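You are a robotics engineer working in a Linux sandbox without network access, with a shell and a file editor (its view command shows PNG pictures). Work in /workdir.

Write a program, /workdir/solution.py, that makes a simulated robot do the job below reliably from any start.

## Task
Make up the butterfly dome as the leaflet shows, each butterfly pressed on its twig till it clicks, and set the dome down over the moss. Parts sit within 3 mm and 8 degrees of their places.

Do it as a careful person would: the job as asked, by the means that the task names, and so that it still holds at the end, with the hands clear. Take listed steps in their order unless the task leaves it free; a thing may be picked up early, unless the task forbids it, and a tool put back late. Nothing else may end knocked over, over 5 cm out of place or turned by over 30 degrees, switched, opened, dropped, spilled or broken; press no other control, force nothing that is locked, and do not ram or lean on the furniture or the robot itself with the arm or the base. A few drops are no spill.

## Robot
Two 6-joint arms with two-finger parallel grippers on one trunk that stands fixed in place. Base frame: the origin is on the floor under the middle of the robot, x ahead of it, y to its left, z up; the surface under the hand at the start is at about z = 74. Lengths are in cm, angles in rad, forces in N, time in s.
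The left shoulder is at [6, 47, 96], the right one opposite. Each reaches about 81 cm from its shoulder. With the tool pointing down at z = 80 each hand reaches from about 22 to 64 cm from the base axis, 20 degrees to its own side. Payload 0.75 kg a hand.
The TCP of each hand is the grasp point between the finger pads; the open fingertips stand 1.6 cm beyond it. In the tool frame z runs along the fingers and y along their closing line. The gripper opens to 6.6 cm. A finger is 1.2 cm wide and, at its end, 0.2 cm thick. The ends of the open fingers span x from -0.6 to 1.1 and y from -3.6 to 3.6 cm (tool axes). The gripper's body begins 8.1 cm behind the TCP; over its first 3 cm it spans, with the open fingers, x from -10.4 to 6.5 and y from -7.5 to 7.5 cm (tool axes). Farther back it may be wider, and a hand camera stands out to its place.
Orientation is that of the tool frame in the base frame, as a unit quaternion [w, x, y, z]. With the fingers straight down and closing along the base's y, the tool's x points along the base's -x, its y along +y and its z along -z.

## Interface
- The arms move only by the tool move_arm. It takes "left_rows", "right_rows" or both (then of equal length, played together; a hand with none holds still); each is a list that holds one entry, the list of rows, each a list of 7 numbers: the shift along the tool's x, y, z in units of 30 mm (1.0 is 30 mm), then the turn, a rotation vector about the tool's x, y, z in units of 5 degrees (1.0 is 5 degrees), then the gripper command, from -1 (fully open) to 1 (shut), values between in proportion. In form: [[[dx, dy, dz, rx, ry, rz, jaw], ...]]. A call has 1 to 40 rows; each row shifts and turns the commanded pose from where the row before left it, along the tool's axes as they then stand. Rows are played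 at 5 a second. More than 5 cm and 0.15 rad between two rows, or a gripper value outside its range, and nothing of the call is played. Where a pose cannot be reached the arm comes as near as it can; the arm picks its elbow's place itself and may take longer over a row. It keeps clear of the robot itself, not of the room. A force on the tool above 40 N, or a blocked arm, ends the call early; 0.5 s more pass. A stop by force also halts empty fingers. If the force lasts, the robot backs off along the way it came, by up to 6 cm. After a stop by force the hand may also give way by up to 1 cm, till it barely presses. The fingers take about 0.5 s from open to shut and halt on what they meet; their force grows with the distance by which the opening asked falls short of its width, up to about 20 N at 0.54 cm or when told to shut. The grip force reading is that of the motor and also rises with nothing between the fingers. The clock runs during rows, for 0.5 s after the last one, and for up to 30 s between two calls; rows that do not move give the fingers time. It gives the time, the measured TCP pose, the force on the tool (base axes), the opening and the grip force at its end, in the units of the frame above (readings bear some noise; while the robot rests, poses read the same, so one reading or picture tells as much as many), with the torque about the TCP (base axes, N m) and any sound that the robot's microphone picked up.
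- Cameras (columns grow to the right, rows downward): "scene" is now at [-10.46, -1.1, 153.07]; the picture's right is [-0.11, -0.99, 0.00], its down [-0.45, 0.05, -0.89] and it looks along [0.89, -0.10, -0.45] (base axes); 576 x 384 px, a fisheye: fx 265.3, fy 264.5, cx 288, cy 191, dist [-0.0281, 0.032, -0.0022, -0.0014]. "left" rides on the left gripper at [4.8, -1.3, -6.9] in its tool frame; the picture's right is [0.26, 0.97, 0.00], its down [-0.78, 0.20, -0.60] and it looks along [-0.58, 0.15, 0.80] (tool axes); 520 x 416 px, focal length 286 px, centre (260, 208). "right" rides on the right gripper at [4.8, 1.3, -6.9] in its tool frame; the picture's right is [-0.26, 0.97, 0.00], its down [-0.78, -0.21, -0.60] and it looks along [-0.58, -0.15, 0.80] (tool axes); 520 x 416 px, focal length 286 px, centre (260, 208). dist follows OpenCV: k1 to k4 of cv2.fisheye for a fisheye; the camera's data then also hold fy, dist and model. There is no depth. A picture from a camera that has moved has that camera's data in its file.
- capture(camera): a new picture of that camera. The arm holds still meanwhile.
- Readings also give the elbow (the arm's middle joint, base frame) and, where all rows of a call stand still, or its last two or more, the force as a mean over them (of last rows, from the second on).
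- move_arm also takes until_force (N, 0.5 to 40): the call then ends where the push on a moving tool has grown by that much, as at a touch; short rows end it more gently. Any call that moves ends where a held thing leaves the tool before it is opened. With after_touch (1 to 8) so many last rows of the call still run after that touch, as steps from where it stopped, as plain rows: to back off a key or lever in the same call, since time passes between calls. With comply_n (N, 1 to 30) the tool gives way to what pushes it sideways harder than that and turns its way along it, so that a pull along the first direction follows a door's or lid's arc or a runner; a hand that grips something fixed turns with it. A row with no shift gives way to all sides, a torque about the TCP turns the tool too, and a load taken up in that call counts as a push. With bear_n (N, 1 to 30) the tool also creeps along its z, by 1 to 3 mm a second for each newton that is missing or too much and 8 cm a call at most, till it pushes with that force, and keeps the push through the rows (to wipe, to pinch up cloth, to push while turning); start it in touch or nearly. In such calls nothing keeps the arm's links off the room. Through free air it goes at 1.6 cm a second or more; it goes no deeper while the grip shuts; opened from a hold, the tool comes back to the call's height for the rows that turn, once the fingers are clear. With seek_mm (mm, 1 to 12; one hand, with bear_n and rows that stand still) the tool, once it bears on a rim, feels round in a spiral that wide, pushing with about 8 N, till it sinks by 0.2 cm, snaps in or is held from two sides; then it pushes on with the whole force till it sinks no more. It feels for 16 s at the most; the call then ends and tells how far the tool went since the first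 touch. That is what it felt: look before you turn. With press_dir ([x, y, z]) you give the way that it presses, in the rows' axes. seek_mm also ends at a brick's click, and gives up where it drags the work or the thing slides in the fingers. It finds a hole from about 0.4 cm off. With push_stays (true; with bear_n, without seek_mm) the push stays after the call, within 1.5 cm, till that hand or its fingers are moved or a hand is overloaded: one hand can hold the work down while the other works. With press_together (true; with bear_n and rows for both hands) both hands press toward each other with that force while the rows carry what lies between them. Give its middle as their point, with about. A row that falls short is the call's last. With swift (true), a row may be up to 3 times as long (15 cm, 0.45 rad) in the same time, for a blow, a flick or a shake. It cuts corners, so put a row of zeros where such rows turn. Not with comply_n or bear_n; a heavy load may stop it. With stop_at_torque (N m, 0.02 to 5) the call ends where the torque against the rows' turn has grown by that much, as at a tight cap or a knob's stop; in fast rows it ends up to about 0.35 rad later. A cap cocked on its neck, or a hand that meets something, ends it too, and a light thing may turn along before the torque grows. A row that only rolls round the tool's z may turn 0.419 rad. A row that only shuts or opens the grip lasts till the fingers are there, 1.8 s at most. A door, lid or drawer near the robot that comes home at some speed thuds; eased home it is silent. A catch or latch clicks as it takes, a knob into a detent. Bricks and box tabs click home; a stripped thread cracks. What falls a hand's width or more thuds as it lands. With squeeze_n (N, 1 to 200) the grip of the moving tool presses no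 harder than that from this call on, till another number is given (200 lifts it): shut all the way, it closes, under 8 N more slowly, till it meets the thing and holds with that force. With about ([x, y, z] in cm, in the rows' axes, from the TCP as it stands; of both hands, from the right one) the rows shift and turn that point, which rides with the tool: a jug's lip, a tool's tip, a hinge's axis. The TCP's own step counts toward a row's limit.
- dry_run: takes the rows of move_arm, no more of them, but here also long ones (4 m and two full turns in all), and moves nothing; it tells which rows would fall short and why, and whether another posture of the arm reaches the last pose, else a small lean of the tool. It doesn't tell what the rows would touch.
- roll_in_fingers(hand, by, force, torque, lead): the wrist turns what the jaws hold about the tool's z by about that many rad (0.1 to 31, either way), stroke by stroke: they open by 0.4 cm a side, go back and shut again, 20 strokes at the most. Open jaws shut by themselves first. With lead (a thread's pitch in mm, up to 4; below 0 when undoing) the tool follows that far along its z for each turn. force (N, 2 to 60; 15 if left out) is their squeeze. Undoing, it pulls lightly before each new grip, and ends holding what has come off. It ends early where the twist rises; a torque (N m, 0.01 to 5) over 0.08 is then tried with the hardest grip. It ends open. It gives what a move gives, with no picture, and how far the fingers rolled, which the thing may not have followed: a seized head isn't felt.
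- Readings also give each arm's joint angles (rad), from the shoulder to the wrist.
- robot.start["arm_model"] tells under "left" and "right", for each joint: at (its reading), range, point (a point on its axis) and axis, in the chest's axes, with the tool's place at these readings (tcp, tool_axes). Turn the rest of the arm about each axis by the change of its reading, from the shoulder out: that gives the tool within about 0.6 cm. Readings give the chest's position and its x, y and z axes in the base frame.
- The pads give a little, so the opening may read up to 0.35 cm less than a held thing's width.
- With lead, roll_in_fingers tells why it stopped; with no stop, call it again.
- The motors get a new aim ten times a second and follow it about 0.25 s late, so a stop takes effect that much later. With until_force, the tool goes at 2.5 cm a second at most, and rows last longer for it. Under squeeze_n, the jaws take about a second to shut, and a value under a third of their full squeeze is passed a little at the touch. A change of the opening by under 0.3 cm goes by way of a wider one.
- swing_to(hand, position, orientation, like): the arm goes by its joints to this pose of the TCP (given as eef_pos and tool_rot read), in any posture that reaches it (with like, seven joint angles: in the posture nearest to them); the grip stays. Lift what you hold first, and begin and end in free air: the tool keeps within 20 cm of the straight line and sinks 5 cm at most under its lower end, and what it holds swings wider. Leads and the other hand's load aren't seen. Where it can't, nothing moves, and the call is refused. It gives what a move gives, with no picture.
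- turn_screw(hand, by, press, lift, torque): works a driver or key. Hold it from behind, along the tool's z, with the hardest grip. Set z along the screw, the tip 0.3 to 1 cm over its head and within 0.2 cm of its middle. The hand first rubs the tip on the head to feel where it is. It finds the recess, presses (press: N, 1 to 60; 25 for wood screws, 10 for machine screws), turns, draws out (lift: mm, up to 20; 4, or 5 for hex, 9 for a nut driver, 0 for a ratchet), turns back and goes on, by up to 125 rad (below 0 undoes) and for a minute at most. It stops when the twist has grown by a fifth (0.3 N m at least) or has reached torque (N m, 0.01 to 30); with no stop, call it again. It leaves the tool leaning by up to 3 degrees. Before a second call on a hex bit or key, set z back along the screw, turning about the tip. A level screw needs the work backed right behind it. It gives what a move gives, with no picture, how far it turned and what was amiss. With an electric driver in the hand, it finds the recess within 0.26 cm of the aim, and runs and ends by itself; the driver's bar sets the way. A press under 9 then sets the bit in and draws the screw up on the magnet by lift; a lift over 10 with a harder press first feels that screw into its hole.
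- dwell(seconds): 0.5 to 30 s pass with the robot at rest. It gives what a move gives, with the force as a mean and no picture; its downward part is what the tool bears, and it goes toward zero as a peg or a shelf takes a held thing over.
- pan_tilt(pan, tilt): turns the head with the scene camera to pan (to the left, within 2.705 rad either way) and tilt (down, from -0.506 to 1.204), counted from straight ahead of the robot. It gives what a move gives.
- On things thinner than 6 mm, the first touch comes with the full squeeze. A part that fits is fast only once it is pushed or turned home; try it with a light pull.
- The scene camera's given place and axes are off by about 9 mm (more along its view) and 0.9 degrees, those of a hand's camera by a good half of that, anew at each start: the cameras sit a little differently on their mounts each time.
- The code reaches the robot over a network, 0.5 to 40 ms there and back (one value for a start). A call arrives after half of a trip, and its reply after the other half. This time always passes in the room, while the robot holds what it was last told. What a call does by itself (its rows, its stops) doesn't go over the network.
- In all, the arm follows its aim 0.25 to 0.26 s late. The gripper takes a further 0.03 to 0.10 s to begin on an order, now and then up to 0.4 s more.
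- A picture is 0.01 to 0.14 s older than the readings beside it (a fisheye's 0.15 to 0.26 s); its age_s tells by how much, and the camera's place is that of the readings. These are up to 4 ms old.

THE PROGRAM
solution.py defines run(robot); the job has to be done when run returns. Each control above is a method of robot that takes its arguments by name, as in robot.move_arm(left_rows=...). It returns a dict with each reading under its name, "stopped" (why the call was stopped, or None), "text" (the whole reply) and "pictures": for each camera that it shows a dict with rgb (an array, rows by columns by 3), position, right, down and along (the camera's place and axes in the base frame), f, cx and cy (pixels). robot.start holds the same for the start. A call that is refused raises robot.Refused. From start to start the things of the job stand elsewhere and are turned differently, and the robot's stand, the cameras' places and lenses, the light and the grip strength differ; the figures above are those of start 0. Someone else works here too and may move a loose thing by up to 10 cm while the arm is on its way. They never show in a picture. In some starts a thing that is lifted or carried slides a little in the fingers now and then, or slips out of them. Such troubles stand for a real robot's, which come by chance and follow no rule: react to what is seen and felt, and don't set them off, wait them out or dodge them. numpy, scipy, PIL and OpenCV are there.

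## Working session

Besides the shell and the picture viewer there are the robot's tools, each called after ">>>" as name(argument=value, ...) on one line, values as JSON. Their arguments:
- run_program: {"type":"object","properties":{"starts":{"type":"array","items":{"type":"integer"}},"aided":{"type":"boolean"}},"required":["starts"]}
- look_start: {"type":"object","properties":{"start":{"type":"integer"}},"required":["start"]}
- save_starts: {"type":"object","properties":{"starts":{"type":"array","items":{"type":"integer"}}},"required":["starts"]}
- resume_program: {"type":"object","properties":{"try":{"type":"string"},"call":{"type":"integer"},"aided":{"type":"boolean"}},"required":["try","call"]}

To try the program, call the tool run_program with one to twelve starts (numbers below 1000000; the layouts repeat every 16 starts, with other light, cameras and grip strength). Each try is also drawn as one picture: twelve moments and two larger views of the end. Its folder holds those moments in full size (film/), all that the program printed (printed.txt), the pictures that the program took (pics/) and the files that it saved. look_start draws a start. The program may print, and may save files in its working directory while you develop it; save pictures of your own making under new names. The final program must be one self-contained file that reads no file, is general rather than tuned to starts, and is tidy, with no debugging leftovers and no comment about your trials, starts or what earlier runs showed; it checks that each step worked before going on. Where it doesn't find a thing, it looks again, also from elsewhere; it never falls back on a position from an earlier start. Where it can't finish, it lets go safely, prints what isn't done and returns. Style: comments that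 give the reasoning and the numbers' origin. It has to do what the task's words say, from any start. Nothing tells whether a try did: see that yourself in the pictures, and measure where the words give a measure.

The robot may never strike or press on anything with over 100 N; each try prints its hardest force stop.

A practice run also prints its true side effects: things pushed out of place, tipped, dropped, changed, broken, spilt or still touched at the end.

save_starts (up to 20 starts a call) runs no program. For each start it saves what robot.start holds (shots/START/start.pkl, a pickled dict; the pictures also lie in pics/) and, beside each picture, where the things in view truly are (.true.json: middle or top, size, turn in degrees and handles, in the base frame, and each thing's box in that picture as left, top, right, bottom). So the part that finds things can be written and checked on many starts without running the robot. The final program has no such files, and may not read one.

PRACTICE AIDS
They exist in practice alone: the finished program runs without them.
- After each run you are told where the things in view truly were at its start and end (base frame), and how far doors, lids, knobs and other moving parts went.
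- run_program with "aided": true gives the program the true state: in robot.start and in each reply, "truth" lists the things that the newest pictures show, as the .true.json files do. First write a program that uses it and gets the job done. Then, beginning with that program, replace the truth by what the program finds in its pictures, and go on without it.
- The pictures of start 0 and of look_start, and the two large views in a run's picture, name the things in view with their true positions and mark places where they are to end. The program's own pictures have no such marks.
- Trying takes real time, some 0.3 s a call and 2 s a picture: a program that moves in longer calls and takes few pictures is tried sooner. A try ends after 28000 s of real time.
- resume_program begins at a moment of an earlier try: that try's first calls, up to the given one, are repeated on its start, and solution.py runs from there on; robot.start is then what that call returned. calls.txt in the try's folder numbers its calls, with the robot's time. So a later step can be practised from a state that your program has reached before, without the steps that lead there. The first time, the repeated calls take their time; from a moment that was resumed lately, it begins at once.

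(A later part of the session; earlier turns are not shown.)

```bash
cd /workdir; ls; wc -l src/*.py; ls runs | tail -15
```

```text
dev
pics
runs
shots
solution.py
src
start0
tmp
trace.txt
  118 src/a_head.py
   31 src/b0_solid.py
  136 src/b1_kit.py
  217 src/c_vision.py
  224 src/d_arm.py
  132 src/e_space.py
  193 src/f_look.py
  127 src/g_find.py
  152 src/h0_plan.py
  216 src/h1_work.py
  180 src/i_job.py
 1726 total
029_start271
029_start286
029_start300
030_start271
030_start300
030_start319
030_start335
030_start343
030_start365
030_start380
030_start395
030_start401
030_start425
030_start442
030_start454
```

```bash
cd /workdir; cat src/a_head.py src/b0_solid.py src/b1_kit.py
```

```text
"""Make up the butterfly dome as its leaflet shows.

Leaflet: (2) the crystal into the rear hole, the toadstools into the middle and the front one;
(3) the long twigs into the rear pair of holes, the short ones into the front pair; (4) yellow
and pink onto the short twigs; (5) blue and orange onto the long ones, all heads to the rear;
(6) the dome over the moss.

The arms are read a centimetre and some degrees wrong, and the pegs need a millimetre. So each arm
is first calibrated on the base, and each part is then placed by eye: its outline and that of its
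place are fitted in the same pictures, one by the carrying hand and one, from the side, by the other.

Lengths are in cm and angles in rad. A pose is a 4 x 4 matrix, in the base frame unless said otherwise.
"""
import collections
import contextlib
import itertools

import cv2
import numpy as np
from scipy.linalg import block_diag
from scipy.optimize import least_squares
from scipy.spatial import ConvexHull
from scipy.spatial.transform import Rotation

DEG = np.pi / 180
UP = np.array([0.0, 0.0, 1.0])


class Failed(Exception):
    """A step did not work; the message says how."""


class Unreachable(Failed):
    """A hand can't get to where it would have to be, and has not moved."""


# ---------------------------------------------------------------- poses

def rot(vector):
    return Rotation.from_rotvec(vector).as_matrix()


def rotvec(matrix):
    return Rotation.from_matrix(matrix).as_rotvec()


def about(axis, angle):
    """Rotation matrices about coordinate axis 0, 1 or 2, for one angle or an array of them."""
    cos, sin = np.cos(angle), np.sin(angle)
    i, j = (axis + 1) % 3, (axis + 2) % 3
    matrix = np.zeros(np.shape(angle) + (3, 3))
    matrix[..., axis, axis] = 1
    matrix[..., i, i], matrix[..., i, j], matrix[..., j, i], matrix[..., j, j] = cos, -sin, sin, cos
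    return matrix


def make_pose(position, rotation=np.eye(3)):
    position = np.asarray(position, float)
    pose = np.zeros(np.broadcast_shapes(position.shape[:-1], rotation.shape[:-2]) + (4, 4))
    pose[..., :3, :3], pose[..., :3, 3], pose[..., 3, 3] = rotation, position, 1
    return pose


def shifted(pose, shift):
    return make_pose(shift) @ pose


def spun(pose, angles):
    """A pose, turned about its own z."""
    return pose @ make_pose([0, 0, 0], about(2, angles))


def apply(pose, points):
    """Rows of points, carried by one pose or by each of a stack of poses."""
    points = np.asarray(points, float)
    if points.ndim == 1:
        return pose[..., :3, :3] @ points + pose[..., :3, 3]
    return points @ np.swapaxes(pose[..., :3, :3], -1, -2) + pose[..., None, :3, 3]


def length(vectors):
    return np.sqrt(np.sum(np.square(vectors), axis=-1))


def unit(vectors):
    return vectors / np.maximum(length(vectors), 1e-9)[..., None]


def wrap(angle, period=2 * np.pi):
    return (angle + period / 2) % period - period / 2


def lean_of(pose):
    """The angle between a pose's z and the vertical."""
    return np.arccos(np.clip(pose[..., 2, 2], -1, 1))


def swing(a, b):
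    """The shortest rotation that takes unit vector a to b."""
    axis = np.cross(a, b)
    if length(axis) < 1e-6:
        axis = np.cross(a, np.eye(3)[np.argmin(np.abs(a))])
    return rot(unit(axis) * np.arccos(np.clip(a @ b, -1, 1)))


def aligned(pose, other):
    """A pose, brought onto the other's origin and z axis with the least turn."""
    return make_pose(other[:3, 3], swing(pose[:3, 2], other[:3, 2]) @ pose[:3, :3])


def yaw_of(pose):
    """The heading of a pose's x, once the pose is set upright."""
    x = swing(pose[:3, 2], UP) @ pose[:3, 0]
    return np.arctan2(x[1], x[0])


inverse = np.linalg.inv


# ---------------------------------------------------------------- shapes

class Solid:
    """A convex piece of a thing, of one colour."""

    def __init__(self, colour, corners):
        self.colour = colour
        self.corners = np.array(corners, float)
        self.planes = np.unique(ConvexHull(self.corners).equations.round(4), axis=0)
        self.middle = (self.corners.min(0) + self.corners.max(0)) / 2
        self.radius = length(self.corners - self.middle).max()

    def hides(self, eye, points):
        """Which points lie in or behind this solid, seen from the eye."""
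        hidden = length(np.cross(unit(points - eye), self.middle - eye)) < self.radius
        if hidden.any():
            start = self.planes[:, :3] @ eye + self.planes[:, 3]
            rate = (points[hidden] - eye) @ self.planes[:, :3].T + 1e-12
            crossing = -start / rate
            enter = np.max(np.where(rate < 0, crossing, 0), axis=1)
            leave = np.min(np.where(rate > 0, crossing, 1), axis=1)
            hidden[hidden] = enter < np.minimum(leave, 1)
        return hidden


def lathe(colour, profile, sides=24, at=(0, 0)):
    """A solid of revolution about z from (radius, height) pairs."""
    angles = np.arange(sides) * 2 * np.pi / sides
    return Solid(colour, [(at[0] + r * np.cos(a), at[1] + r * np.sin(a), z) for r, z in profile for a in angles])



def block(radius, bottom, top, half=(0, 0), at=(0, 0)):
    """What the hands keep out of: an upright cylinder or, with `half` its half sides, a rounded box."""
    return np.array([*at, (bottom + top) / 2, *half, (top - bottom) / 2, radius])


def block_gap(shape, points):
    """How far points, given in the block's frame, lie outside it (negative: inside)."""
    beyond = np.abs(points - shape[:3]) - shape[3:6]
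    side = length(np.maximum(beyond[..., :2], 0)) - shape[6]
    return np.where((side > 0) & (beyond[..., 2] > 0), np.hypot(side, beyond[..., 2]), np.maximum(side, beyond[..., 2]))


def block_solid(shape):
    turns = (np.arange(16) + 0.5) * np.pi / 8
    round_ = np.stack([np.cos(turns), np.sin(turns)], axis=1)
    return Solid("", [shape[:3] + [x, y, z] for x, y in round_ * shape[6] + np.sign(round_) * shape[3:5]
                      for z in (-shape[5], shape[5])])


# ---------------------------------------------------------------- the kit
# Its sizes were measured by fitting outlines to close pictures. A part's origin is the middle
# of its foot and its z points up. The base's origin is the middle of the moss's top, x to the rear.

TABLE_Z = 74.0  # given with the task
BOARD, TABLE, PLINTH = -2.4, -3.5, -0.8  # their tops, from the top of the moss
BOARD_AT, BOARD_HALF = np.array([-1.0, 0.0]), np.array([16.0, 33.0])
HOLES = {"rear": (5.0, 0), "middle": (-0.2, 0), "front": (-4.7, 0), "rear left": (2.5, 3.1),
         "rear right": (2.5, -3.1), "front left": (-2.1, 3.4), "front right": (-2.1, -3.4)}
PEG, PIN, SOCKET = 1.2, 0.8, 0.7  # the length of a peg and of a twig's pin, and how deep that goes into a butterfly


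class Kind:
    """A sort of thing: its looks, its bulk, where it is gripped and how it can rest.

    `grips` holds (x, y, z, width, headings, liking), with the tool's headings that put the pads on good faces.
    `steady` are the ways to set it down, and `tumbled` the other ways it may come to rest; each is (lean, spin),
    for spun about its z and then leant about y. All these angles are degrees.
    """

    def __init__(self, name, colour, solids, blocks, grips=(), steady=((0, 0),), tumbled=(), symmetry=0):
        self.name, self.colour, self.solids, self.blocks, self.grips = name, colour, solids, blocks, grips
        self.rests = [about(1, lean * DEG) @ about(2, spin * DEG) for lean, spin in (*steady, *tumbled)]
        self.steady = self.rests[:len(steady)]
        self.symmetry = symmetry  # the turn after which it looks the same, 0 if it is round
        self.corners = np.concatenate([solid.corners for solid in solids])
        self.height = self.corners[:, 2].max()
        self.patch = np.concatenate([solid.corners for solid in solids if solid.colour == colour])
        self.mark = (self.patch.min(0) + self.patch.max(0)) / 2  # the middle of its main colour


ALL_ROUND = range(0, 360, 10)


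def twig(name, height):
    top = height - PIN
    solids = [lathe("bark", [(0.4, 0), (0.4, PEG)]), lathe("bark", [(0.645, PEG), (0.595, top)]),
              lathe("brass", [(0.3, top), (0.3, height - 0.2), (0.15, height)])]
    # Held low, it swings less in the fingers, and the hand's camera has its foot in view.
    grips = [(0, 0, top - down, 1.3, ALL_ROUND, 0.82 + 0.08 * down) for down in (0.9, 1.8, 3.2) if top - down > 3]
    return Kind(name, "bark", solids, [block(0.66, 0, height)], grips, [(90, 0)], [(0, 0)])


def end_for_end(kind):
    """The pose, in a twig's own frame, that swaps its peg and its pin."""
    return make_pose((kind.height - PIN + PEG) * UP, about(1, np.pi))


def butterfly(colour):
    """The head points along x. The wings are egg-shaped plates, 0.36 thick, that rise by 0.24 rad."""
    turn = np.arange(24) * np.pi / 12
    solids = [lathe("black", [(0.72, 0), (0.72, 0.98)]),
              Solid("black", [(x, r * np.cos(a), 1.42 + r * np.sin(a))
                              for x, r in ((-1.05, 0.1), (0.3, 0.23), (1.0, 0.13)) for a in turn[::3]])]
    for middle, long, wide, heading, egg in (((0.587, 1.157), 1.027, 0.667, 0.87, 0),
                                             ((-0.694, 0.832), 0.754, 0.623, 2.424, 0.27)):
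        edge = np.stack([long * np.cos(turn), wide * np.sin(turn) * (1 + egg * np.cos(turn))], axis=1)
        edge = edge @ about(2, heading)[:2, :2].T + middle
        solids += [Solid(colour, [(x, side * (y - 0.043 * face), 1.065 + 0.244 * y + 0.175 * face)
                                  for x, y in edge for face in (-1, 1)]) for side in (-1, 1)]
    # From a fore wing to the opposite hind wing the grip passes over the socket, so a push doesn't tip it.
    grips = [(0.13, -0.2 * side, 1.3, 4.1, (33 * side, -147 * side), 1) for side in (-1, 1)]
    # To set a fallen one up again: by the two wings that point up, or by the socket.
    grips += [(0.9, 0, 1.5, 4.15, (0, 180), 0.5), (-0.75, 0, 1.45, 3.2, (0, 180), 0.5), (0, 0, 0, 1.45, (0, 180), 0.5)]
    grips += [(0, 1.15 * side, 1.35, 2.85, (90, -90), 0.5) for side in (-1, 1)]
    blocks = [block(0.72, 0, 1), block(0.6, 0.9, 1.8, (0.85, 1.45), (0.05, 0))]
    tumbled = (55, 0), (55, 180), (50, 105), (50, -105), (180, 0)
    return Kind(colour + " butterfly", colour, solids, blocks, grips, tumbled=tumbled, symmetry=360)


BASE = Kind("base", "moss",
            [lathe("moss", [(6.555, PLINTH), (6.555, -0.02)], 96)]
            + [lathe("hole", [(0.615, -0.015), (0.615, -0.005)], at=hole) for hole in HOLES.values()],
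            [block(7.85, TABLE, PLINTH), block(6.6, TABLE, 0)])
CRYSTAL = Kind("crystal", "purple",
               [lathe("purple", [(0.4, 0), (0.4, PEG)]), lathe("purple", [(0.79, PEG), (0.925, 4.06), (0, 5.4)], 6)],
               [block(0.93, 0, 5.4)],
               [(0, 0, 3.2, 1.6, range(0, 360, 60), 1), (0, 0, 3.2, 1.8, range(30, 360, 60), 0.6),
                (0, 0, 3.2, 1.7, range(15, 360, 30), 0.5)],  # across its flats, across its edges, and in between
               [(0, 0), (87, 30)], symmetry=60)
TOADSTOOL = Kind("toadstool", "red",
                 [lathe("cream", [(0.4, 0), (0.4, 1.28)]), lathe("cream", [(0.68, 1.28), (0.51, 2.57)]),
                  lathe("red", [(1.13, 2.57), (1.18, 2.77), (1.2, 3.3), (1.05, 3.7), (0.79, 4.0), (0.25, 4.27)])],
                 [block(0.68, 0, 2.5), block(1.22, 2.5, 3.7), block(0.9, 3.7, 4.2)],
                 [(0, 0, 3.0, 2.4, ALL_ROUND, 1), (0, 0, 3.4, 2.4, ALL_ROUND, 0.6)],
                 [(0, 0), (75, 0)], [(94, 0), (135, 0), (180, 0)])
LONG_TWIG, SHORT_TWIG = twig("long twig", 9.4), twig("short twig", 6.0)
YELLOW, PINK, BLUE, ORANGE = (butterfly(colour) for colour in ("yellow", "pink", "blue", "orange"))
# Of the dome only the brass shows well: the band round its rim, here in 24 convex pieces, and its knob.
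BAND = [Solid("band", [(7.1 * np.cos(a), 7.1 * np.sin(a), z) for a in np.radians(start + np.arange(0, 16, 5))
                       for z in (0, 0.4)]) for start in range(0, 360, 15)]
DOME = Kind("dome", "brass",
            [*BAND, lathe("brass", [(1.97, 13.77), (1.97, 13.94), (0.67, 14.17)]),
             lathe("brass", [(0.67, 13.9), (0.67, 14.75)]),
             lathe("brass", [(1.1, 14.75), (1.385, 15.05), (1.385, 16.2), (1.1, 16.5)])],
            [block(7.1, 0, 11.5), block(6.4, 11.5, 13), block(4.5, 13, 14), block(1.4, 14, 16.5)],
            [(0, 0, 15.6, 2.8, ALL_ROUND, 1)], tumbled=[(12, 0)])  # so it leans with its rim propped on the base
GLASS = lathe("", [(6.6, 0), (6.6, 12)])  # what is seen through it is too dull to count on
# In the base's frame: the two racks and four studs, the cleats round the base, the board and the table.
HOLDERS = [block(0.3, BOARD, -1.1, (11.7, 1.2), (-1.5, 16)), block(0.3, BOARD, -1.1, (9, 1.2), (-2, 25))]
HOLDERS += [block(0.7, BOARD, -1.4, at=(x, y)) for x in (-12, -4.5) for y in (-15, -23.5)]
CLEATS = block(1, BOARD, -1.6, (8.2, 8.2))
GROUND = [block(0.1, -50, BOARD, BOARD_HALF, BOARD_AT), block(200, -50, TABLE)]
# Behind the board the leaflet leans back, 27 high; beside the board are baskets, 10 high.
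SURROUNDINGS = [block(1, -50, 7, (10, 60), (31, 0)), block(1, -50, 24, (10, 60), (35, 0)),
                block(1, -50, 6, (12, 12), (18, 51)), block(1, -50, 6, (12, 12), (18, -51))]


class Thing:
    def __init__(self, kind, pose):
        self.kind, self.pose = kind, pose

    @property
    def mark(self):
        return apply(self.pose, self.kind.mark)
```

```bash
cd /workdir; cat src/c_vision.py src/d_arm.py
```

```text
# ---------------------------------------------------------------- pictures

# Pictures are balanced so that the board has this colour; the hues below hold after that.
BOARD_RGB = np.array([0.62, 0.68, 0.74])
# The shades of each colour: the middle and half width of the hue (degrees), the saturation and the brightness.
COLOURS = {
    "red": [(1, 11, (0.42, 2), (0.08, 9))],
    "orange": [(22, 8, (0.52, 2), (0.26, 9)), (28, 10, (0.42, 2), (0.55, 9))],  # in plain light, and in glare
    "yellow": [(51, 9, (0.48, 2), (0.2, 9)), (60, 14, (0.30, 2), (0.62, 9))],
    "pink": [(331, 19, (0.20, 2), (0.2, 9)), (310, 30, (0.16, 2), (0.58, 9))],
    "blue": [(220, 16, (0.40, 2), (0.1, 9))],
    "purple": [(268, 26, (0.27, 2), (0.08, 9))],
    "moss": [(88, 22, (0.33, 2), (0.05, 9))],
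    "brass": [(39, 12, (0.47, 2), (0.08, 9))],
    "band": [(39, 12, (0.47, 2), (0.08, 9)), (42, 22, (0.20, 2), (0.05, 0.52))],  # brass, bright or dull
    "bark": [(27, 17, (0.30, 2), (0.04, 0.46))],
    "cream": [(35, 180, (-1, 0.24), (0.24, 9))],
    "black": [(0, 999, (-1, 0.36), (-1, 0.30))],
}


class View:
    """A picture with its camera's pose (x right, y down, z along)."""

    def __init__(self, picture, pose, blockers=()):
        # In bright light a channel is cut off at 255, which shifts the hues; there it counts for a seventh more.
        self.rgb = np.interp(picture["rgb"], (0, 240, 255), (0, 240, 290)).astype(np.float32)
        self.pose = pose
        self.doubt = 0.2 ** 2 * np.eye(3)  # the covariance of its place, as a calibrated arm gives it
        self.blockers = list(blockers)  # (pose, solids) of the fingers that were in front of it
        self.focal = np.array([picture["f"], picture.get("fy", picture["f"])])
        self.centre = np.array([picture["cx"], picture["cy"]]) - 0.5
        self.dist = picture.get("dist")
        self.size = np.array(self.rgb.shape[1::-1])
        self.balance(255 * BOARD_RGB)

    def balance(self, board_rgb):
        self.image = cv2.GaussianBlur(self.rgb * (BOARD_RGB / board_rgb).astype(np.float32), (0, 0), 0.7)
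        self.masks = {}

    def mask(self, colour):
        """How well each pixel has this colour, from 0 to 1."""
        if colour == "hole":
            return 1 - self.mask("moss")
        if colour not in self.masks:
            hue, saturation, value = cv2.split(cv2.cvtColor(self.image, cv2.COLOR_RGB2HSV))
            saturation *= value / (value + 0.01)  # in the dark, grain alone looks like colour
            margin = np.max([np.min([(half - np.abs(wrap(hue - middle, 360))) / 4,
                                     (saturation - palest) / 0.1, (fullest - saturation) / 0.1,
                                     (value - darkest) / 0.04, (brightest - value) / 0.1], axis=0)
                             for middle, half, (palest, fullest), (darkest, brightest) in COLOURS[colour]], axis=0)
            if colour == "cream":  # pale like the board, but not bluish
                margin = np.minimum(margin, (self.image[..., 0] / (self.image[..., 2] + 1e-3) - 0.93) / 0.06)
            self.masks[colour] = np.clip(margin + 0.5, 0, 1).astype(np.float32)
        return self.masks[colour]

    def project(self, points):
        local = apply(inverse(self.pose), points)
        flat = local[..., :2] / np.maximum(local[..., 2:], 0.5)
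        if self.dist is not None:
            radius = np.maximum(length(flat), 1e-9)[..., None]
            flat = flat / radius * self._fisheye(np.arctan(radius))
        return flat * self.focal + self.centre

    def _fisheye(self, angle):
        return angle * np.polyval([*self.dist[::-1], 1], angle ** 2)

    def ray(self, pixels):
        flat = (np.asarray(pixels, float) - self.centre) / self.focal
        if self.dist is not None:
            radius, angles = np.maximum(length(flat), 1e-9)[..., None], np.linspace(0, 1.45, 300)
            flat = flat / radius * np.tan(np.interp(radius, self._fisheye(angles), angles))
        return unit(np.concatenate([flat, np.ones_like(flat[..., :1])], -1)) @ self.pose[:3, :3].T

    def at_height(self, pixels, z):
        ray = self.ray(pixels)
        return self.pose[:3, 3] + ray * (z - self.pose[2, 3]) / np.minimum(ray[..., 2:], -1e-3)

    def frames(self, pixels, margin=3):
        return np.all((pixels >= margin) & (pixels <= self.size - 1 - margin), axis=-1)

    def sees(self, points, blockers=()):
        """Which of the points are in the picture, and behind neither the fingers nor the blockers."""
        seen = self.frames(self.project(points))
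        for pose, solids in self.blockers + list(blockers):
            back = inverse(pose)
            eye, local = apply(back, self.pose[:3, 3]), apply(back, points)
            for solid in solids:
                seen &= ~solid.hides(eye, local)
        return seen

    def patches(self, colour):
        """Where a colour is: without thin fringes, and with gaps like a butterfly's body bridged."""
        mask = cv2.morphologyEx((self.mask(colour) > 0.5).astype(np.uint8), cv2.MORPH_OPEN, np.ones((3, 3), np.uint8))
        return cv2.morphologyEx(mask, cv2.MORPH_CLOSE, np.ones((7, 7), np.uint8))

    def blobs(self, colour):
        """(middle, area) of each patch of a colour."""
        _, _, stats, middles = cv2.connectedComponentsWithStats(self.patches(colour))
        return list(zip(middles[1:], stats[1:, cv2.CC_STAT_AREA]))


def sample(image, pixels):
    pixels = np.asarray(pixels, np.float32)
    if pixels.ndim == 2:
        batches = [sample(image, pixels[None, k:k + 30000])[0] for k in range(0, len(pixels), 30000)]  # OpenCV's limit
        return np.concatenate(batches) if batches else np.zeros((0,) + image.shape[2:])
    return cv2.remap(image, pixels[..., 0], pixels[..., 1], cv2.INTER_LINEAR, borderMode=cv2.BORDER_REPLICATE)


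def outline(view, solids, pose, blockers=()):
    """The visible outline of a thing: points in its own frame, outward normals in the picture, colours."""
    rims = []
    for solid in solids:
        pixels = view.project(apply(pose, solid.corners))
        ring = cv2.convexHull(pixels.astype(np.float32), returnPoints=False)[:, 0]
        ring = np.append(ring, ring[0])
        sides = np.diff(pixels[ring], axis=0)
        normals = unit(sides[:, ::-1] * [1, -1])
        run = np.append(0, np.cumsum(length(sides)))
        steps = np.arange(1, run[-1], np.clip(run[-1] / 250, 2, 3.5))
        side = np.searchsorted(run, steps) - 1
        share = ((steps - run[side]) / np.diff(run)[side])[:, None]
        points = solid.corners[ring[side]] * (1 - share) + solid.corners[ring[side + 1]] * share
        breadth = 2 * cv2.contourArea(pixels[ring].astype(np.float32)) / (run[-1] + 1e-9)
        shown = view.frames(view.project(apply(pose, points))) & (breadth > 2.2)  # a thinner piece is only a blur
        rims.append((points[shown], normals[side[shown]], normals, np.sum(normals * pixels[ring[:-1]], axis=1)))
    points, normals = (np.concatenate([rim[k] for rim in rims]) for k in (0, 1))
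    owner = np.repeat(np.arange(len(solids)), [len(rim[0]) for rim in rims])
    colours = np.array([solid.colour for solid in solids])[owner]
    pixels, keep = view.project(apply(pose, points)), view.sees(apply(pose, points), blockers)
    eye = apply(inverse(pose), view.pose[:3, 3])
    for index, (solid, (_, _, sides, offsets)) in enumerate(zip(solids, rims)):
        # Over another solid of the thing there is an edge only in front of it and in another colour.
        over = (owner != index) & (np.max(pixels @ sides.T - offsets, axis=1) < 1)
        keep[over] &= (colours[over] != solid.colour) & ~solid.hides(eye, points[over])
    return points[keep], normals[keep], colours[keep]


def find_edges(view, pixels, normals, colours, reach):
    """Along each normal, where its colour ends: the offset in pixels and how clear the edge is (0 to 1)."""
    offsets = np.arange(-reach - 4, reach + 4.1, 0.5)
    lines = pixels[:, None] + offsets[:, None] * normals[:, None]
    inside = np.zeros(lines.shape[:2])
    for colour in set(colours):
        inside[colours == colour] = sample(view.mask(colour), lines[colours == colour])
    # The colour tells which edge it is (1 to 3 pixels to either side); the gradient, where exactly.
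    mean = cv2.blur(inside, (5, 1))
    drop = np.clip(mean[:, 3:-11] - mean[:, 11:-3], 0, 1)
    profile = sample(view.image, lines)
    slope = length(profile[:, 8:-6] - profile[:, 6:-8])
    # Grey on grey has no colour to tell by; there a step in brightness counts, for less.
    grey = np.isin(colours, ("cream", "black"))
    drop[grey] = np.maximum(drop, np.minimum(4 * slope / (length(profile[:, 7:-7]) + 0.15), 0.4))[grey]
    offsets = offsets[7:-7]
    merit = drop * np.sqrt(slope) / (1 + (offsets / (reach + 1)) ** 2)
    peak = (slope[:, 1:-1] >= slope[:, :-2]) & (slope[:, 1:-1] >= slope[:, 2:])
    best = np.argmax(merit[:, 1:-1] * peak, axis=1) + 1
    row = np.arange(len(best))
    before, top, after = slope[row, best - 1], slope[row, best], slope[row, best + 1]
    fraction = np.clip((after - before) / np.maximum(2 * (2 * top - before - after), 1e-9), -0.5, 0.5)
    clear = np.clip(drop[row, best] / 0.35 - 0.6, 0, 1) * peak[row, best - 1]
    return offsets[best] + 0.5 * fraction, clear


class Fit:
    """The pose at which a thing's outline lies on the edges in some views.

    `spread` is how far the guess may be off: turns about, then shifts along, the axes of `frame`
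    (by default the base's axes at the thing's origin). `reaches` are the search widths in pixels,
    one for each round. Views never quite agree, so each of several may see the thing shifted by its own
    drift. `shares` tells for each view how much of the outline found its edge; `evidence` is the number
    of outline points that did, less those that didn't.
    """

    def __init__(self, views, solids, guess, spread, blockers=(), frame=None, reaches=(12, 8, 5, 3, 2, 2)):
        frame = make_pose(guess[:3, 3]) if frame is None else frame
        # An outline tells its distance only as well as the thing's size is known, to some 1.5 %.
        depths = [0.015 * (guess[:3, 3] - view.pose[:3, 3]) for view in views]
        prior = inverse(block_diag(np.diag(np.square(spread)), *(
            view.doubt + np.outer(depth, depth) if views[1:] else 1e-9 * np.eye(3)
            for view, depth in zip(views, depths))))
        state, self.pose = np.zeros(len(prior)), guess
        self.drifts = state[6:].reshape(-1, 3)
        for reach in reaches:
            found = [self._edges(view, solids, blockers, reach, frame @ make_pose(state[3:6]), drift)
                     for view, drift in zip(views, self.drifts)]
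            slopes, drift_slopes, gaps, clear = zip(*found)
            slopes = np.hstack([np.vstack(slopes), block_diag(*drift_slopes)])
            owners = np.repeat(np.arange(len(views)), [len(some) for some in gaps])
            gaps, clear = np.concatenate(gaps), np.concatenate(clear)
            step, noise = np.zeros(len(state)), 0.5 + 0.4 * reach  # neighbouring edges err alike, so trust them little
            for width in (2 * reach, reach, 0.5 * reach, 0.3 * reach):
                weight = clear / (1 + ((gaps - slopes @ step) / (width + 0.4)) ** 2) ** 2 / noise ** 2
                self.information = slopes.T @ (slopes * weight[:, None])
                step = np.linalg.solve(self.information + prior, slopes.T @ (weight * gaps) - prior @ state)
            state += step
            self.pose = frame @ make_pose(state[3:6], rot(state[:3])) @ inverse(frame) @ guess
        self.drift_doubts = [inverse((self.information + prior)[k:k + 3, k:k + 3]) for k in range(6, len(state), 3)]
        self.hits = np.bincount(owners, (clear > 0.3) & (np.abs(gaps - slopes @ step) < 1.3), len(views))
        self.counts = np.bincount(owners, minlength=len(views))
        self.shares = self.hits / np.maximum(self.counts, 12)
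        self.share = self.hits.sum() / max(self.counts.sum(), 12)
        self.evidence = np.sum(2 * self.hits - self.counts)

    def _edges(self, view, solids, blockers, reach, frame, drift):
        """Per outline point: how it moves along its normal with the pose and the drift, its gap, its weight."""
        points, normals, colours = outline(view, solids, shifted(self.pose, drift), blockers)
        if not len(points):
            return np.zeros((0, 6)), np.zeros((0, 3)), np.zeros(0), np.zeros(0)
        points = apply(self.pose, points)
        pixels = view.project(points + drift)
        slope = np.stack([np.sum((view.project(points + drift + 1e-3 * axis) - pixels) * normals, axis=1) / 1e-3
                          for axis in np.eye(3)], axis=1)
        slopes = np.hstack([np.cross(points - frame[:3, 3], slope) @ frame[:3, :3], slope @ frame[:3, :3]])
        return (slopes, slope, *find_edges(view, pixels, normals, colours, reach))


# ---------------------------------------------------------------- the arms

# From the robot's arm model: the upper arm runs 30 up and 6 ahead, the TCP is 20 beyond the wrist.
UPPER_ARM, CRANK, FOREARM, HAND = np.hypot(30, 6), np.arctan2(6, 30), 30.0, 20.0
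# Joint ranges, with room for the readings' errors; only the shoulder's is used in full, for it limits the reach.
# The wrist works bent, up or down, clear of its singularity.
LOWEST = np.array([-2.0, -1.2, 0.5, -2.6, 0.17, -2.9])
HIGHEST = np.array([2.0, 1.22, 2.8, 2.6, 2.08, 2.9])
# A joint ends behind its command by its sag, plus its friction against the way it went (both as
# measured in free moves; the shoulder's hold with the hand 54 out, and grow with that lever).
SAG = np.array([0, -0.019, -0.007, 0, 0, 0])
FRICTION = np.array([0.0022, 0.012, 0.007, 0.004, 0.0035, 0.004])
# A finger's sections, from its tip on: tool z, from x, to x, and its two faces' y beyond half the opening.
FINGER = np.array([(1.6, -0.13, 0.87, 0, 0.16), (-3.0, -1.62, 1.88, 0.39, 2.03),
                   (-4.4, -2.1, 3.1, 0.5, 2.6), (-7.5, -2.6, 3.1, 0.7, 3.2)])
PAD = np.array([0.35, 0, 0.7])  # the middle of the pads, in the tool's frame
OPEN = 6.6


def finger_solids(opening, grown=0.0):
    return [Solid("black", [(x, side * (opening / 2 + y), z + grown) for z, x0, x1, y0, y1 in FINGER[k:k + 2]
                            for x in (x0 - grown, x1 + grown) for y in (y0 - grown, y1 + grown)])
            for k in range(3) for side in (1, -1)]


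def hand_balls(opening, camera):
    """Balls (x, y, z, radius) that hold the hand; those of its body have 0.5 to spare."""
    balls = [(*(camera + [0.65, 0, -0.95]), 2.1), (-9, 0, -11.5, 3.6), (-5, 0, -12, 3.4)]
    balls += [(0, y, -10.2, 3.1) for y in (-5.4, -2.7, 0, 2.7, 5.4)] + [(0, 0, z, 4.2) for z in (-13, -17, -21)]
    for z in (1.38, 0.8, 0.1, -0.7, -1.7, -2.9, -4.4, -5.9, -7.4):
        x0, x1, y0, y1 = (np.interp(-z, -FINGER[:, 0], column) for column in FINGER.T[1:])
        radius = max((y1 - y0) / 2, 0.22)
        balls += [(x, side * (opening + y0 + y1) / 2, z, radius)
                  for x in (x0 + 0.8 * radius, x1 - 0.8 * radius) for side in (1, -1)]
    return np.array(balls)


def camera_pose(picture):
    axes = np.array([picture["right"], picture["down"], picture["along"]]).T
    return make_pose(picture["position"], Rotation.from_matrix(axes).as_matrix())


class Arm:
    """One arm. Its `joints` and `pose` are the true ones, as far as its calibration knows them."""

    def __init__(self, call, start, side):
        self.call, self.side, self.sign = call, side, 1 if side == "left" else -1
        self.given_shoulder = np.array([6.0, 47 * self.sign, 96])
        # Out of the other's way, 35 over the table, with its own half of the board in view.
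        self.parked = np.array([-0.4 * self.sign, -0.15, 1.55, 0, 1.8, 0])
        self.read(start)
        self.given_mount = inverse(self.reading) @ camera_pose(start["pictures"][side])
        self.errors = np.zeros(15)
        self.aim, self.jaw, self.on_track = self.reading, OPEN, False
        self.wish, self.sense, self.trim = self.motors, np.zeros(6), np.zeros(6)
        self.board_rgb = 255 * BOARD_RGB
        self.load, self.grip, self.width = None, None, 0  # the thing held, its pose in the tool's frame, its width

    def read(self, reply):
        turn = Rotation.from_quat(np.roll(reply[self.side + "_tool_rot"], -1)).as_matrix()
        self.reading = make_pose(reply[self.side + "_eef_pos"], turn)
        self.bent_up = reply[self.side + "_joint angles"][5] < 0
        self.opening, self.upward_force = reply[self.side + "_grip_width"], reply[self.side + "_force"][2]

    @property
    def motors(self):
        return joints_for(self.reading, self.given_shoulder, self.bent_up)  # finer than the angles as read

    @property
    def shoulder(self):
        return self.given_shoulder + self.errors[12:15]

    @property
    def mount(self):
        return make_pose(self.given_mount[:3, 3] + self.errors[9:12], self.given_mount[:3, :3] @ rot(self.errors[6:9]))

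    @property
    def joints(self):
        return self.motors + self.errors[:6]

    @property
    def pose(self):
        return self.pose_at(self.joints)

    @property
    def holds(self):
        return self.load is not None and self.opening > 0.25

    def pose_at(self, joints):
        return links(joints, self.shoulder)[1]

    def solve(self, poses, bent_up=None):
        return joints_for(poses, self.shoulder, bent_up)

    def balls(self, joints, opening=None):
        """Middles and radii of balls that hold the arm: as it is, load and all, or empty and opened so far."""
        elbow, tool = links(joints, self.shoulder)
        hand = hand_balls(max(self.opening, self.jaw) if opening is None else opening, self.given_mount[:3, 3])
        if opening is None and self.load:
            hand = np.vstack([hand, load_balls(self.load.kind, self.grip)])
        wrist = apply(tool, [0, 0, -HAND])
        forearm = np.stack([elbow + share * (wrist - elbow) for share in np.arange(0, 1, 0.17)], axis=-2)
        return np.concatenate([forearm, apply(tool, hand[:, :3])], axis=-2), np.r_[[4.5] * 6, hand[:, 3]]

    def play(self, aims, **options):
        """Command these poses, a row each. The robot rounds rows, so they are rounded here and summed alike."""
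        for first in range(0, len(aims), 40):
            rows = []
            for aim in aims[first:first + 40]:
                joints = joints_for(aim, self.given_shoulder)
                joints[1] = min(joints[1], HIGHEST[1])
                step = inverse(self.aim) @ links(joints, self.given_shoulder)[1]
                shift, turn = step[:3, 3], rotvec(step[:3, :3])
                excess = max(1, length(shift) / 4.8, length(turn) / 0.145)  # what a row can't take goes into the next
                shift, turn = (shift / excess).round(2), (turn / excess).round(3)
                self.aim = self.aim @ make_pose(shift, rot(turn))
                rows.append(np.r_[shift / 3, turn / (5 * DEG), 1 - 2 * self.jaw / OPEN].tolist())
            reply = self.call("move_arm", **{self.side + "_rows": [rows]}, **options)
            # No push here leaves the hand as much as 8 behind its command.
            if reply["stopped"] or "out of reach" in reply["text"] or length(self.aim[:3, 3] - self.reading[:3, 3]) > 8:
                self.lose_track()
                raise Failed(f"the {self.side} arm was stopped: {reply['stopped'] or 'it fell short'}")

    def lose_track(self):
        """After a stop the commanded pose is known only roughly."""
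        self.aim, self.wish, self.trim, self.on_track = self.reading, self.joints, np.zeros(6), False

    def regain_track(self):
        """Rows are relative, but a swing is absolute: one to where the hand is makes the command known."""
        turn = np.roll(Rotation.from_matrix(self.aim[:3, :3]).as_quat(), 1)
        self.call("swing_to", hand=self.side, position=self.aim[:3, 3].tolist(), orientation=turn.tolist())
        self.on_track = True

    def follow(self, way, rest=0):
        """Go through these joint angles, each joint commanded ahead by what friction takes from it."""
        aims = []
        for joints in way:
            self.sense = np.clip(self.sense + 4 * (joints - self.wish) / FRICTION, -1, 1)
            self.wish = joints
            lead = SAG + self.sense * FRICTION
            lead[1] *= length(apply(self.pose_at(joints), [0, 0, -10])[:2] - self.shoulder[:2]) / 54
            aims.append(links(joints - self.errors[:6] + lead + self.trim, self.given_shoulder)[1])
        self.play(aims + aims[-1:] * rest)

    def glide(self, goal, step=0.15):
        """Go straight to a pose, `step` a row, and learn from the miss how to aim the next glide."""
        self.wish, start = self.joints, self.pose
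        shift, turn = goal[:3, 3] - start[:3, 3], rotvec(goal[:3, :3] @ start[:3, :3].T)
        shares = np.linspace(0, 1, 3 + int(max(length(shift), 15 * length(turn)) / step))[1:, None]
        way = self.solve(make_pose(start[:3, 3] + shares * shift, rot(shares * turn) @ start[:3, :3]), self.bent_up)
        if slack(way).min() < min(-0.11, slack(self.wish)) or length((self.pose_at(way[-1]) - goal)[:3, 3]) > 0.5:
            raise Unreachable(f"the {self.side} arm doesn't reach that far")
        self.follow(way)
        self.trim = np.clip(self.trim + 0.35 * (self.wish - self.joints), -0.03, 0.03)

    def take_up(self):
        """If the shoulder last went up, take up its friction, so that it starts down together with the elbow."""
        if self.sense[1] < 0.8:
            self.sense[1], self.wish[1] = 1, self.joints[1]
            self.follow([self.wish], rest=1)

    def nudge(self, shift):
        """Shift the command as it stands. No joint's lead changes, so the hand goes straightest."""
        self.play([shifted(self.aim, share * shift) for share in (1 / 3, 2 / 3, 1)])

    def relax(self):
        """Command the joints to where they are, so that they push no more."""
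        self.wish, self.sense = self.joints, np.zeros(6)
        self.follow([self.wish], rest=1)

    def set_jaw(self, opening, **options):
        self.jaw = opening
        self.play([self.aim] * 5, **options)


def links(joints, shoulder):
    """The elbow's place and the tool's pose, for one set of joint angles or a stack of them."""
    waist, lift, elbow, roll, pitch, spin = np.moveaxis(joints, -1, 0)
    upper, fore = about(2, waist) @ about(1, lift + CRANK), about(2, waist) @ about(1, lift + elbow)
    tool = fore @ about(2, roll) @ about(1, pitch) @ about(2, spin)
    bend = shoulder + UPPER_ARM * upper[..., 2]
    return bend, make_pose(bend + FOREARM * fore[..., 2] + HAND * tool[..., 2], tool)


def joints_for(poses, shoulder, bent_up=None):
    """The joint angles for poses. Out of reach the elbow comes out all but straight, which is out of its range.

    Unless told which way, the wrist bends down, and up only where the forearm would else roll over 2 rad.
    """
    x, y, z = np.moveaxis(apply(poses, [0, 0, -HAND]) - shoulder, -1, 0)
    cosine = (x * x + y * y + z * z - UPPER_ARM ** 2 - FOREARM ** 2) / (2 * UPPER_ARM * FOREARM)
    bend = np.arccos(np.clip(cosine, -1, 0.992))
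    slope = np.arctan2(np.hypot(x, y), z) - np.arctan2(FOREARM * np.sin(bend), UPPER_ARM + FOREARM * np.cos(bend))
    waist = np.arctan2(y, x)
    hand = np.swapaxes(about(2, waist) @ about(1, slope + bend), -1, -2) @ poses[..., :3, :3]
    roll, spin = np.arctan2(hand[..., 1, 2], hand[..., 0, 2]), np.arctan2(hand[..., 2, 1], -hand[..., 2, 0])
    up = np.abs(roll) > 2 if bent_up is None else bent_up
    pitch = np.arccos(np.clip(hand[..., 2, 2], -1, 1)) * (1 - 2 * up)
    return np.stack([waist, slope - CRANK, bend + CRANK, wrap(roll + np.pi * up), pitch, wrap(spin + np.pi * up)], -1)


def slack(joints):
    """How far the joints are from the nearest end of a range (negative: beyond it)."""
    joints = np.where(np.arange(6) == 4, np.abs(joints), joints)
    return np.min(np.minimum(joints - LOWEST, HIGHEST - joints), axis=-1)


def tool_turn(heading, tilt):
    """Fingers down, then tilted ahead toward the heading; they close level, with the camera beneath them."""
    return about(2, heading) @ about(1, np.pi - np.asarray(tilt))


def load_balls(kind, grip):
    """Balls that hold a carried thing, in the tool's frame."""
    balls = []
    for shape in kind.blocks:
        radius = length(shape[3:5]) + shape[6]
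        size = min(radius, 1.0)
        turns = np.linspace(0, 2 * np.pi, 1 + int(4 * (radius - size)), endpoint=False)
        for z in shape[2] + np.linspace(-1, 1, 1 + int(shape[5])) * max(shape[5] - 0.7 * size, 0):
            balls += [(*apply(grip, [(radius - size) * np.cos(a), (radius - size) * np.sin(a), z]), size) for a in turns]
    return np.array(balls)
```

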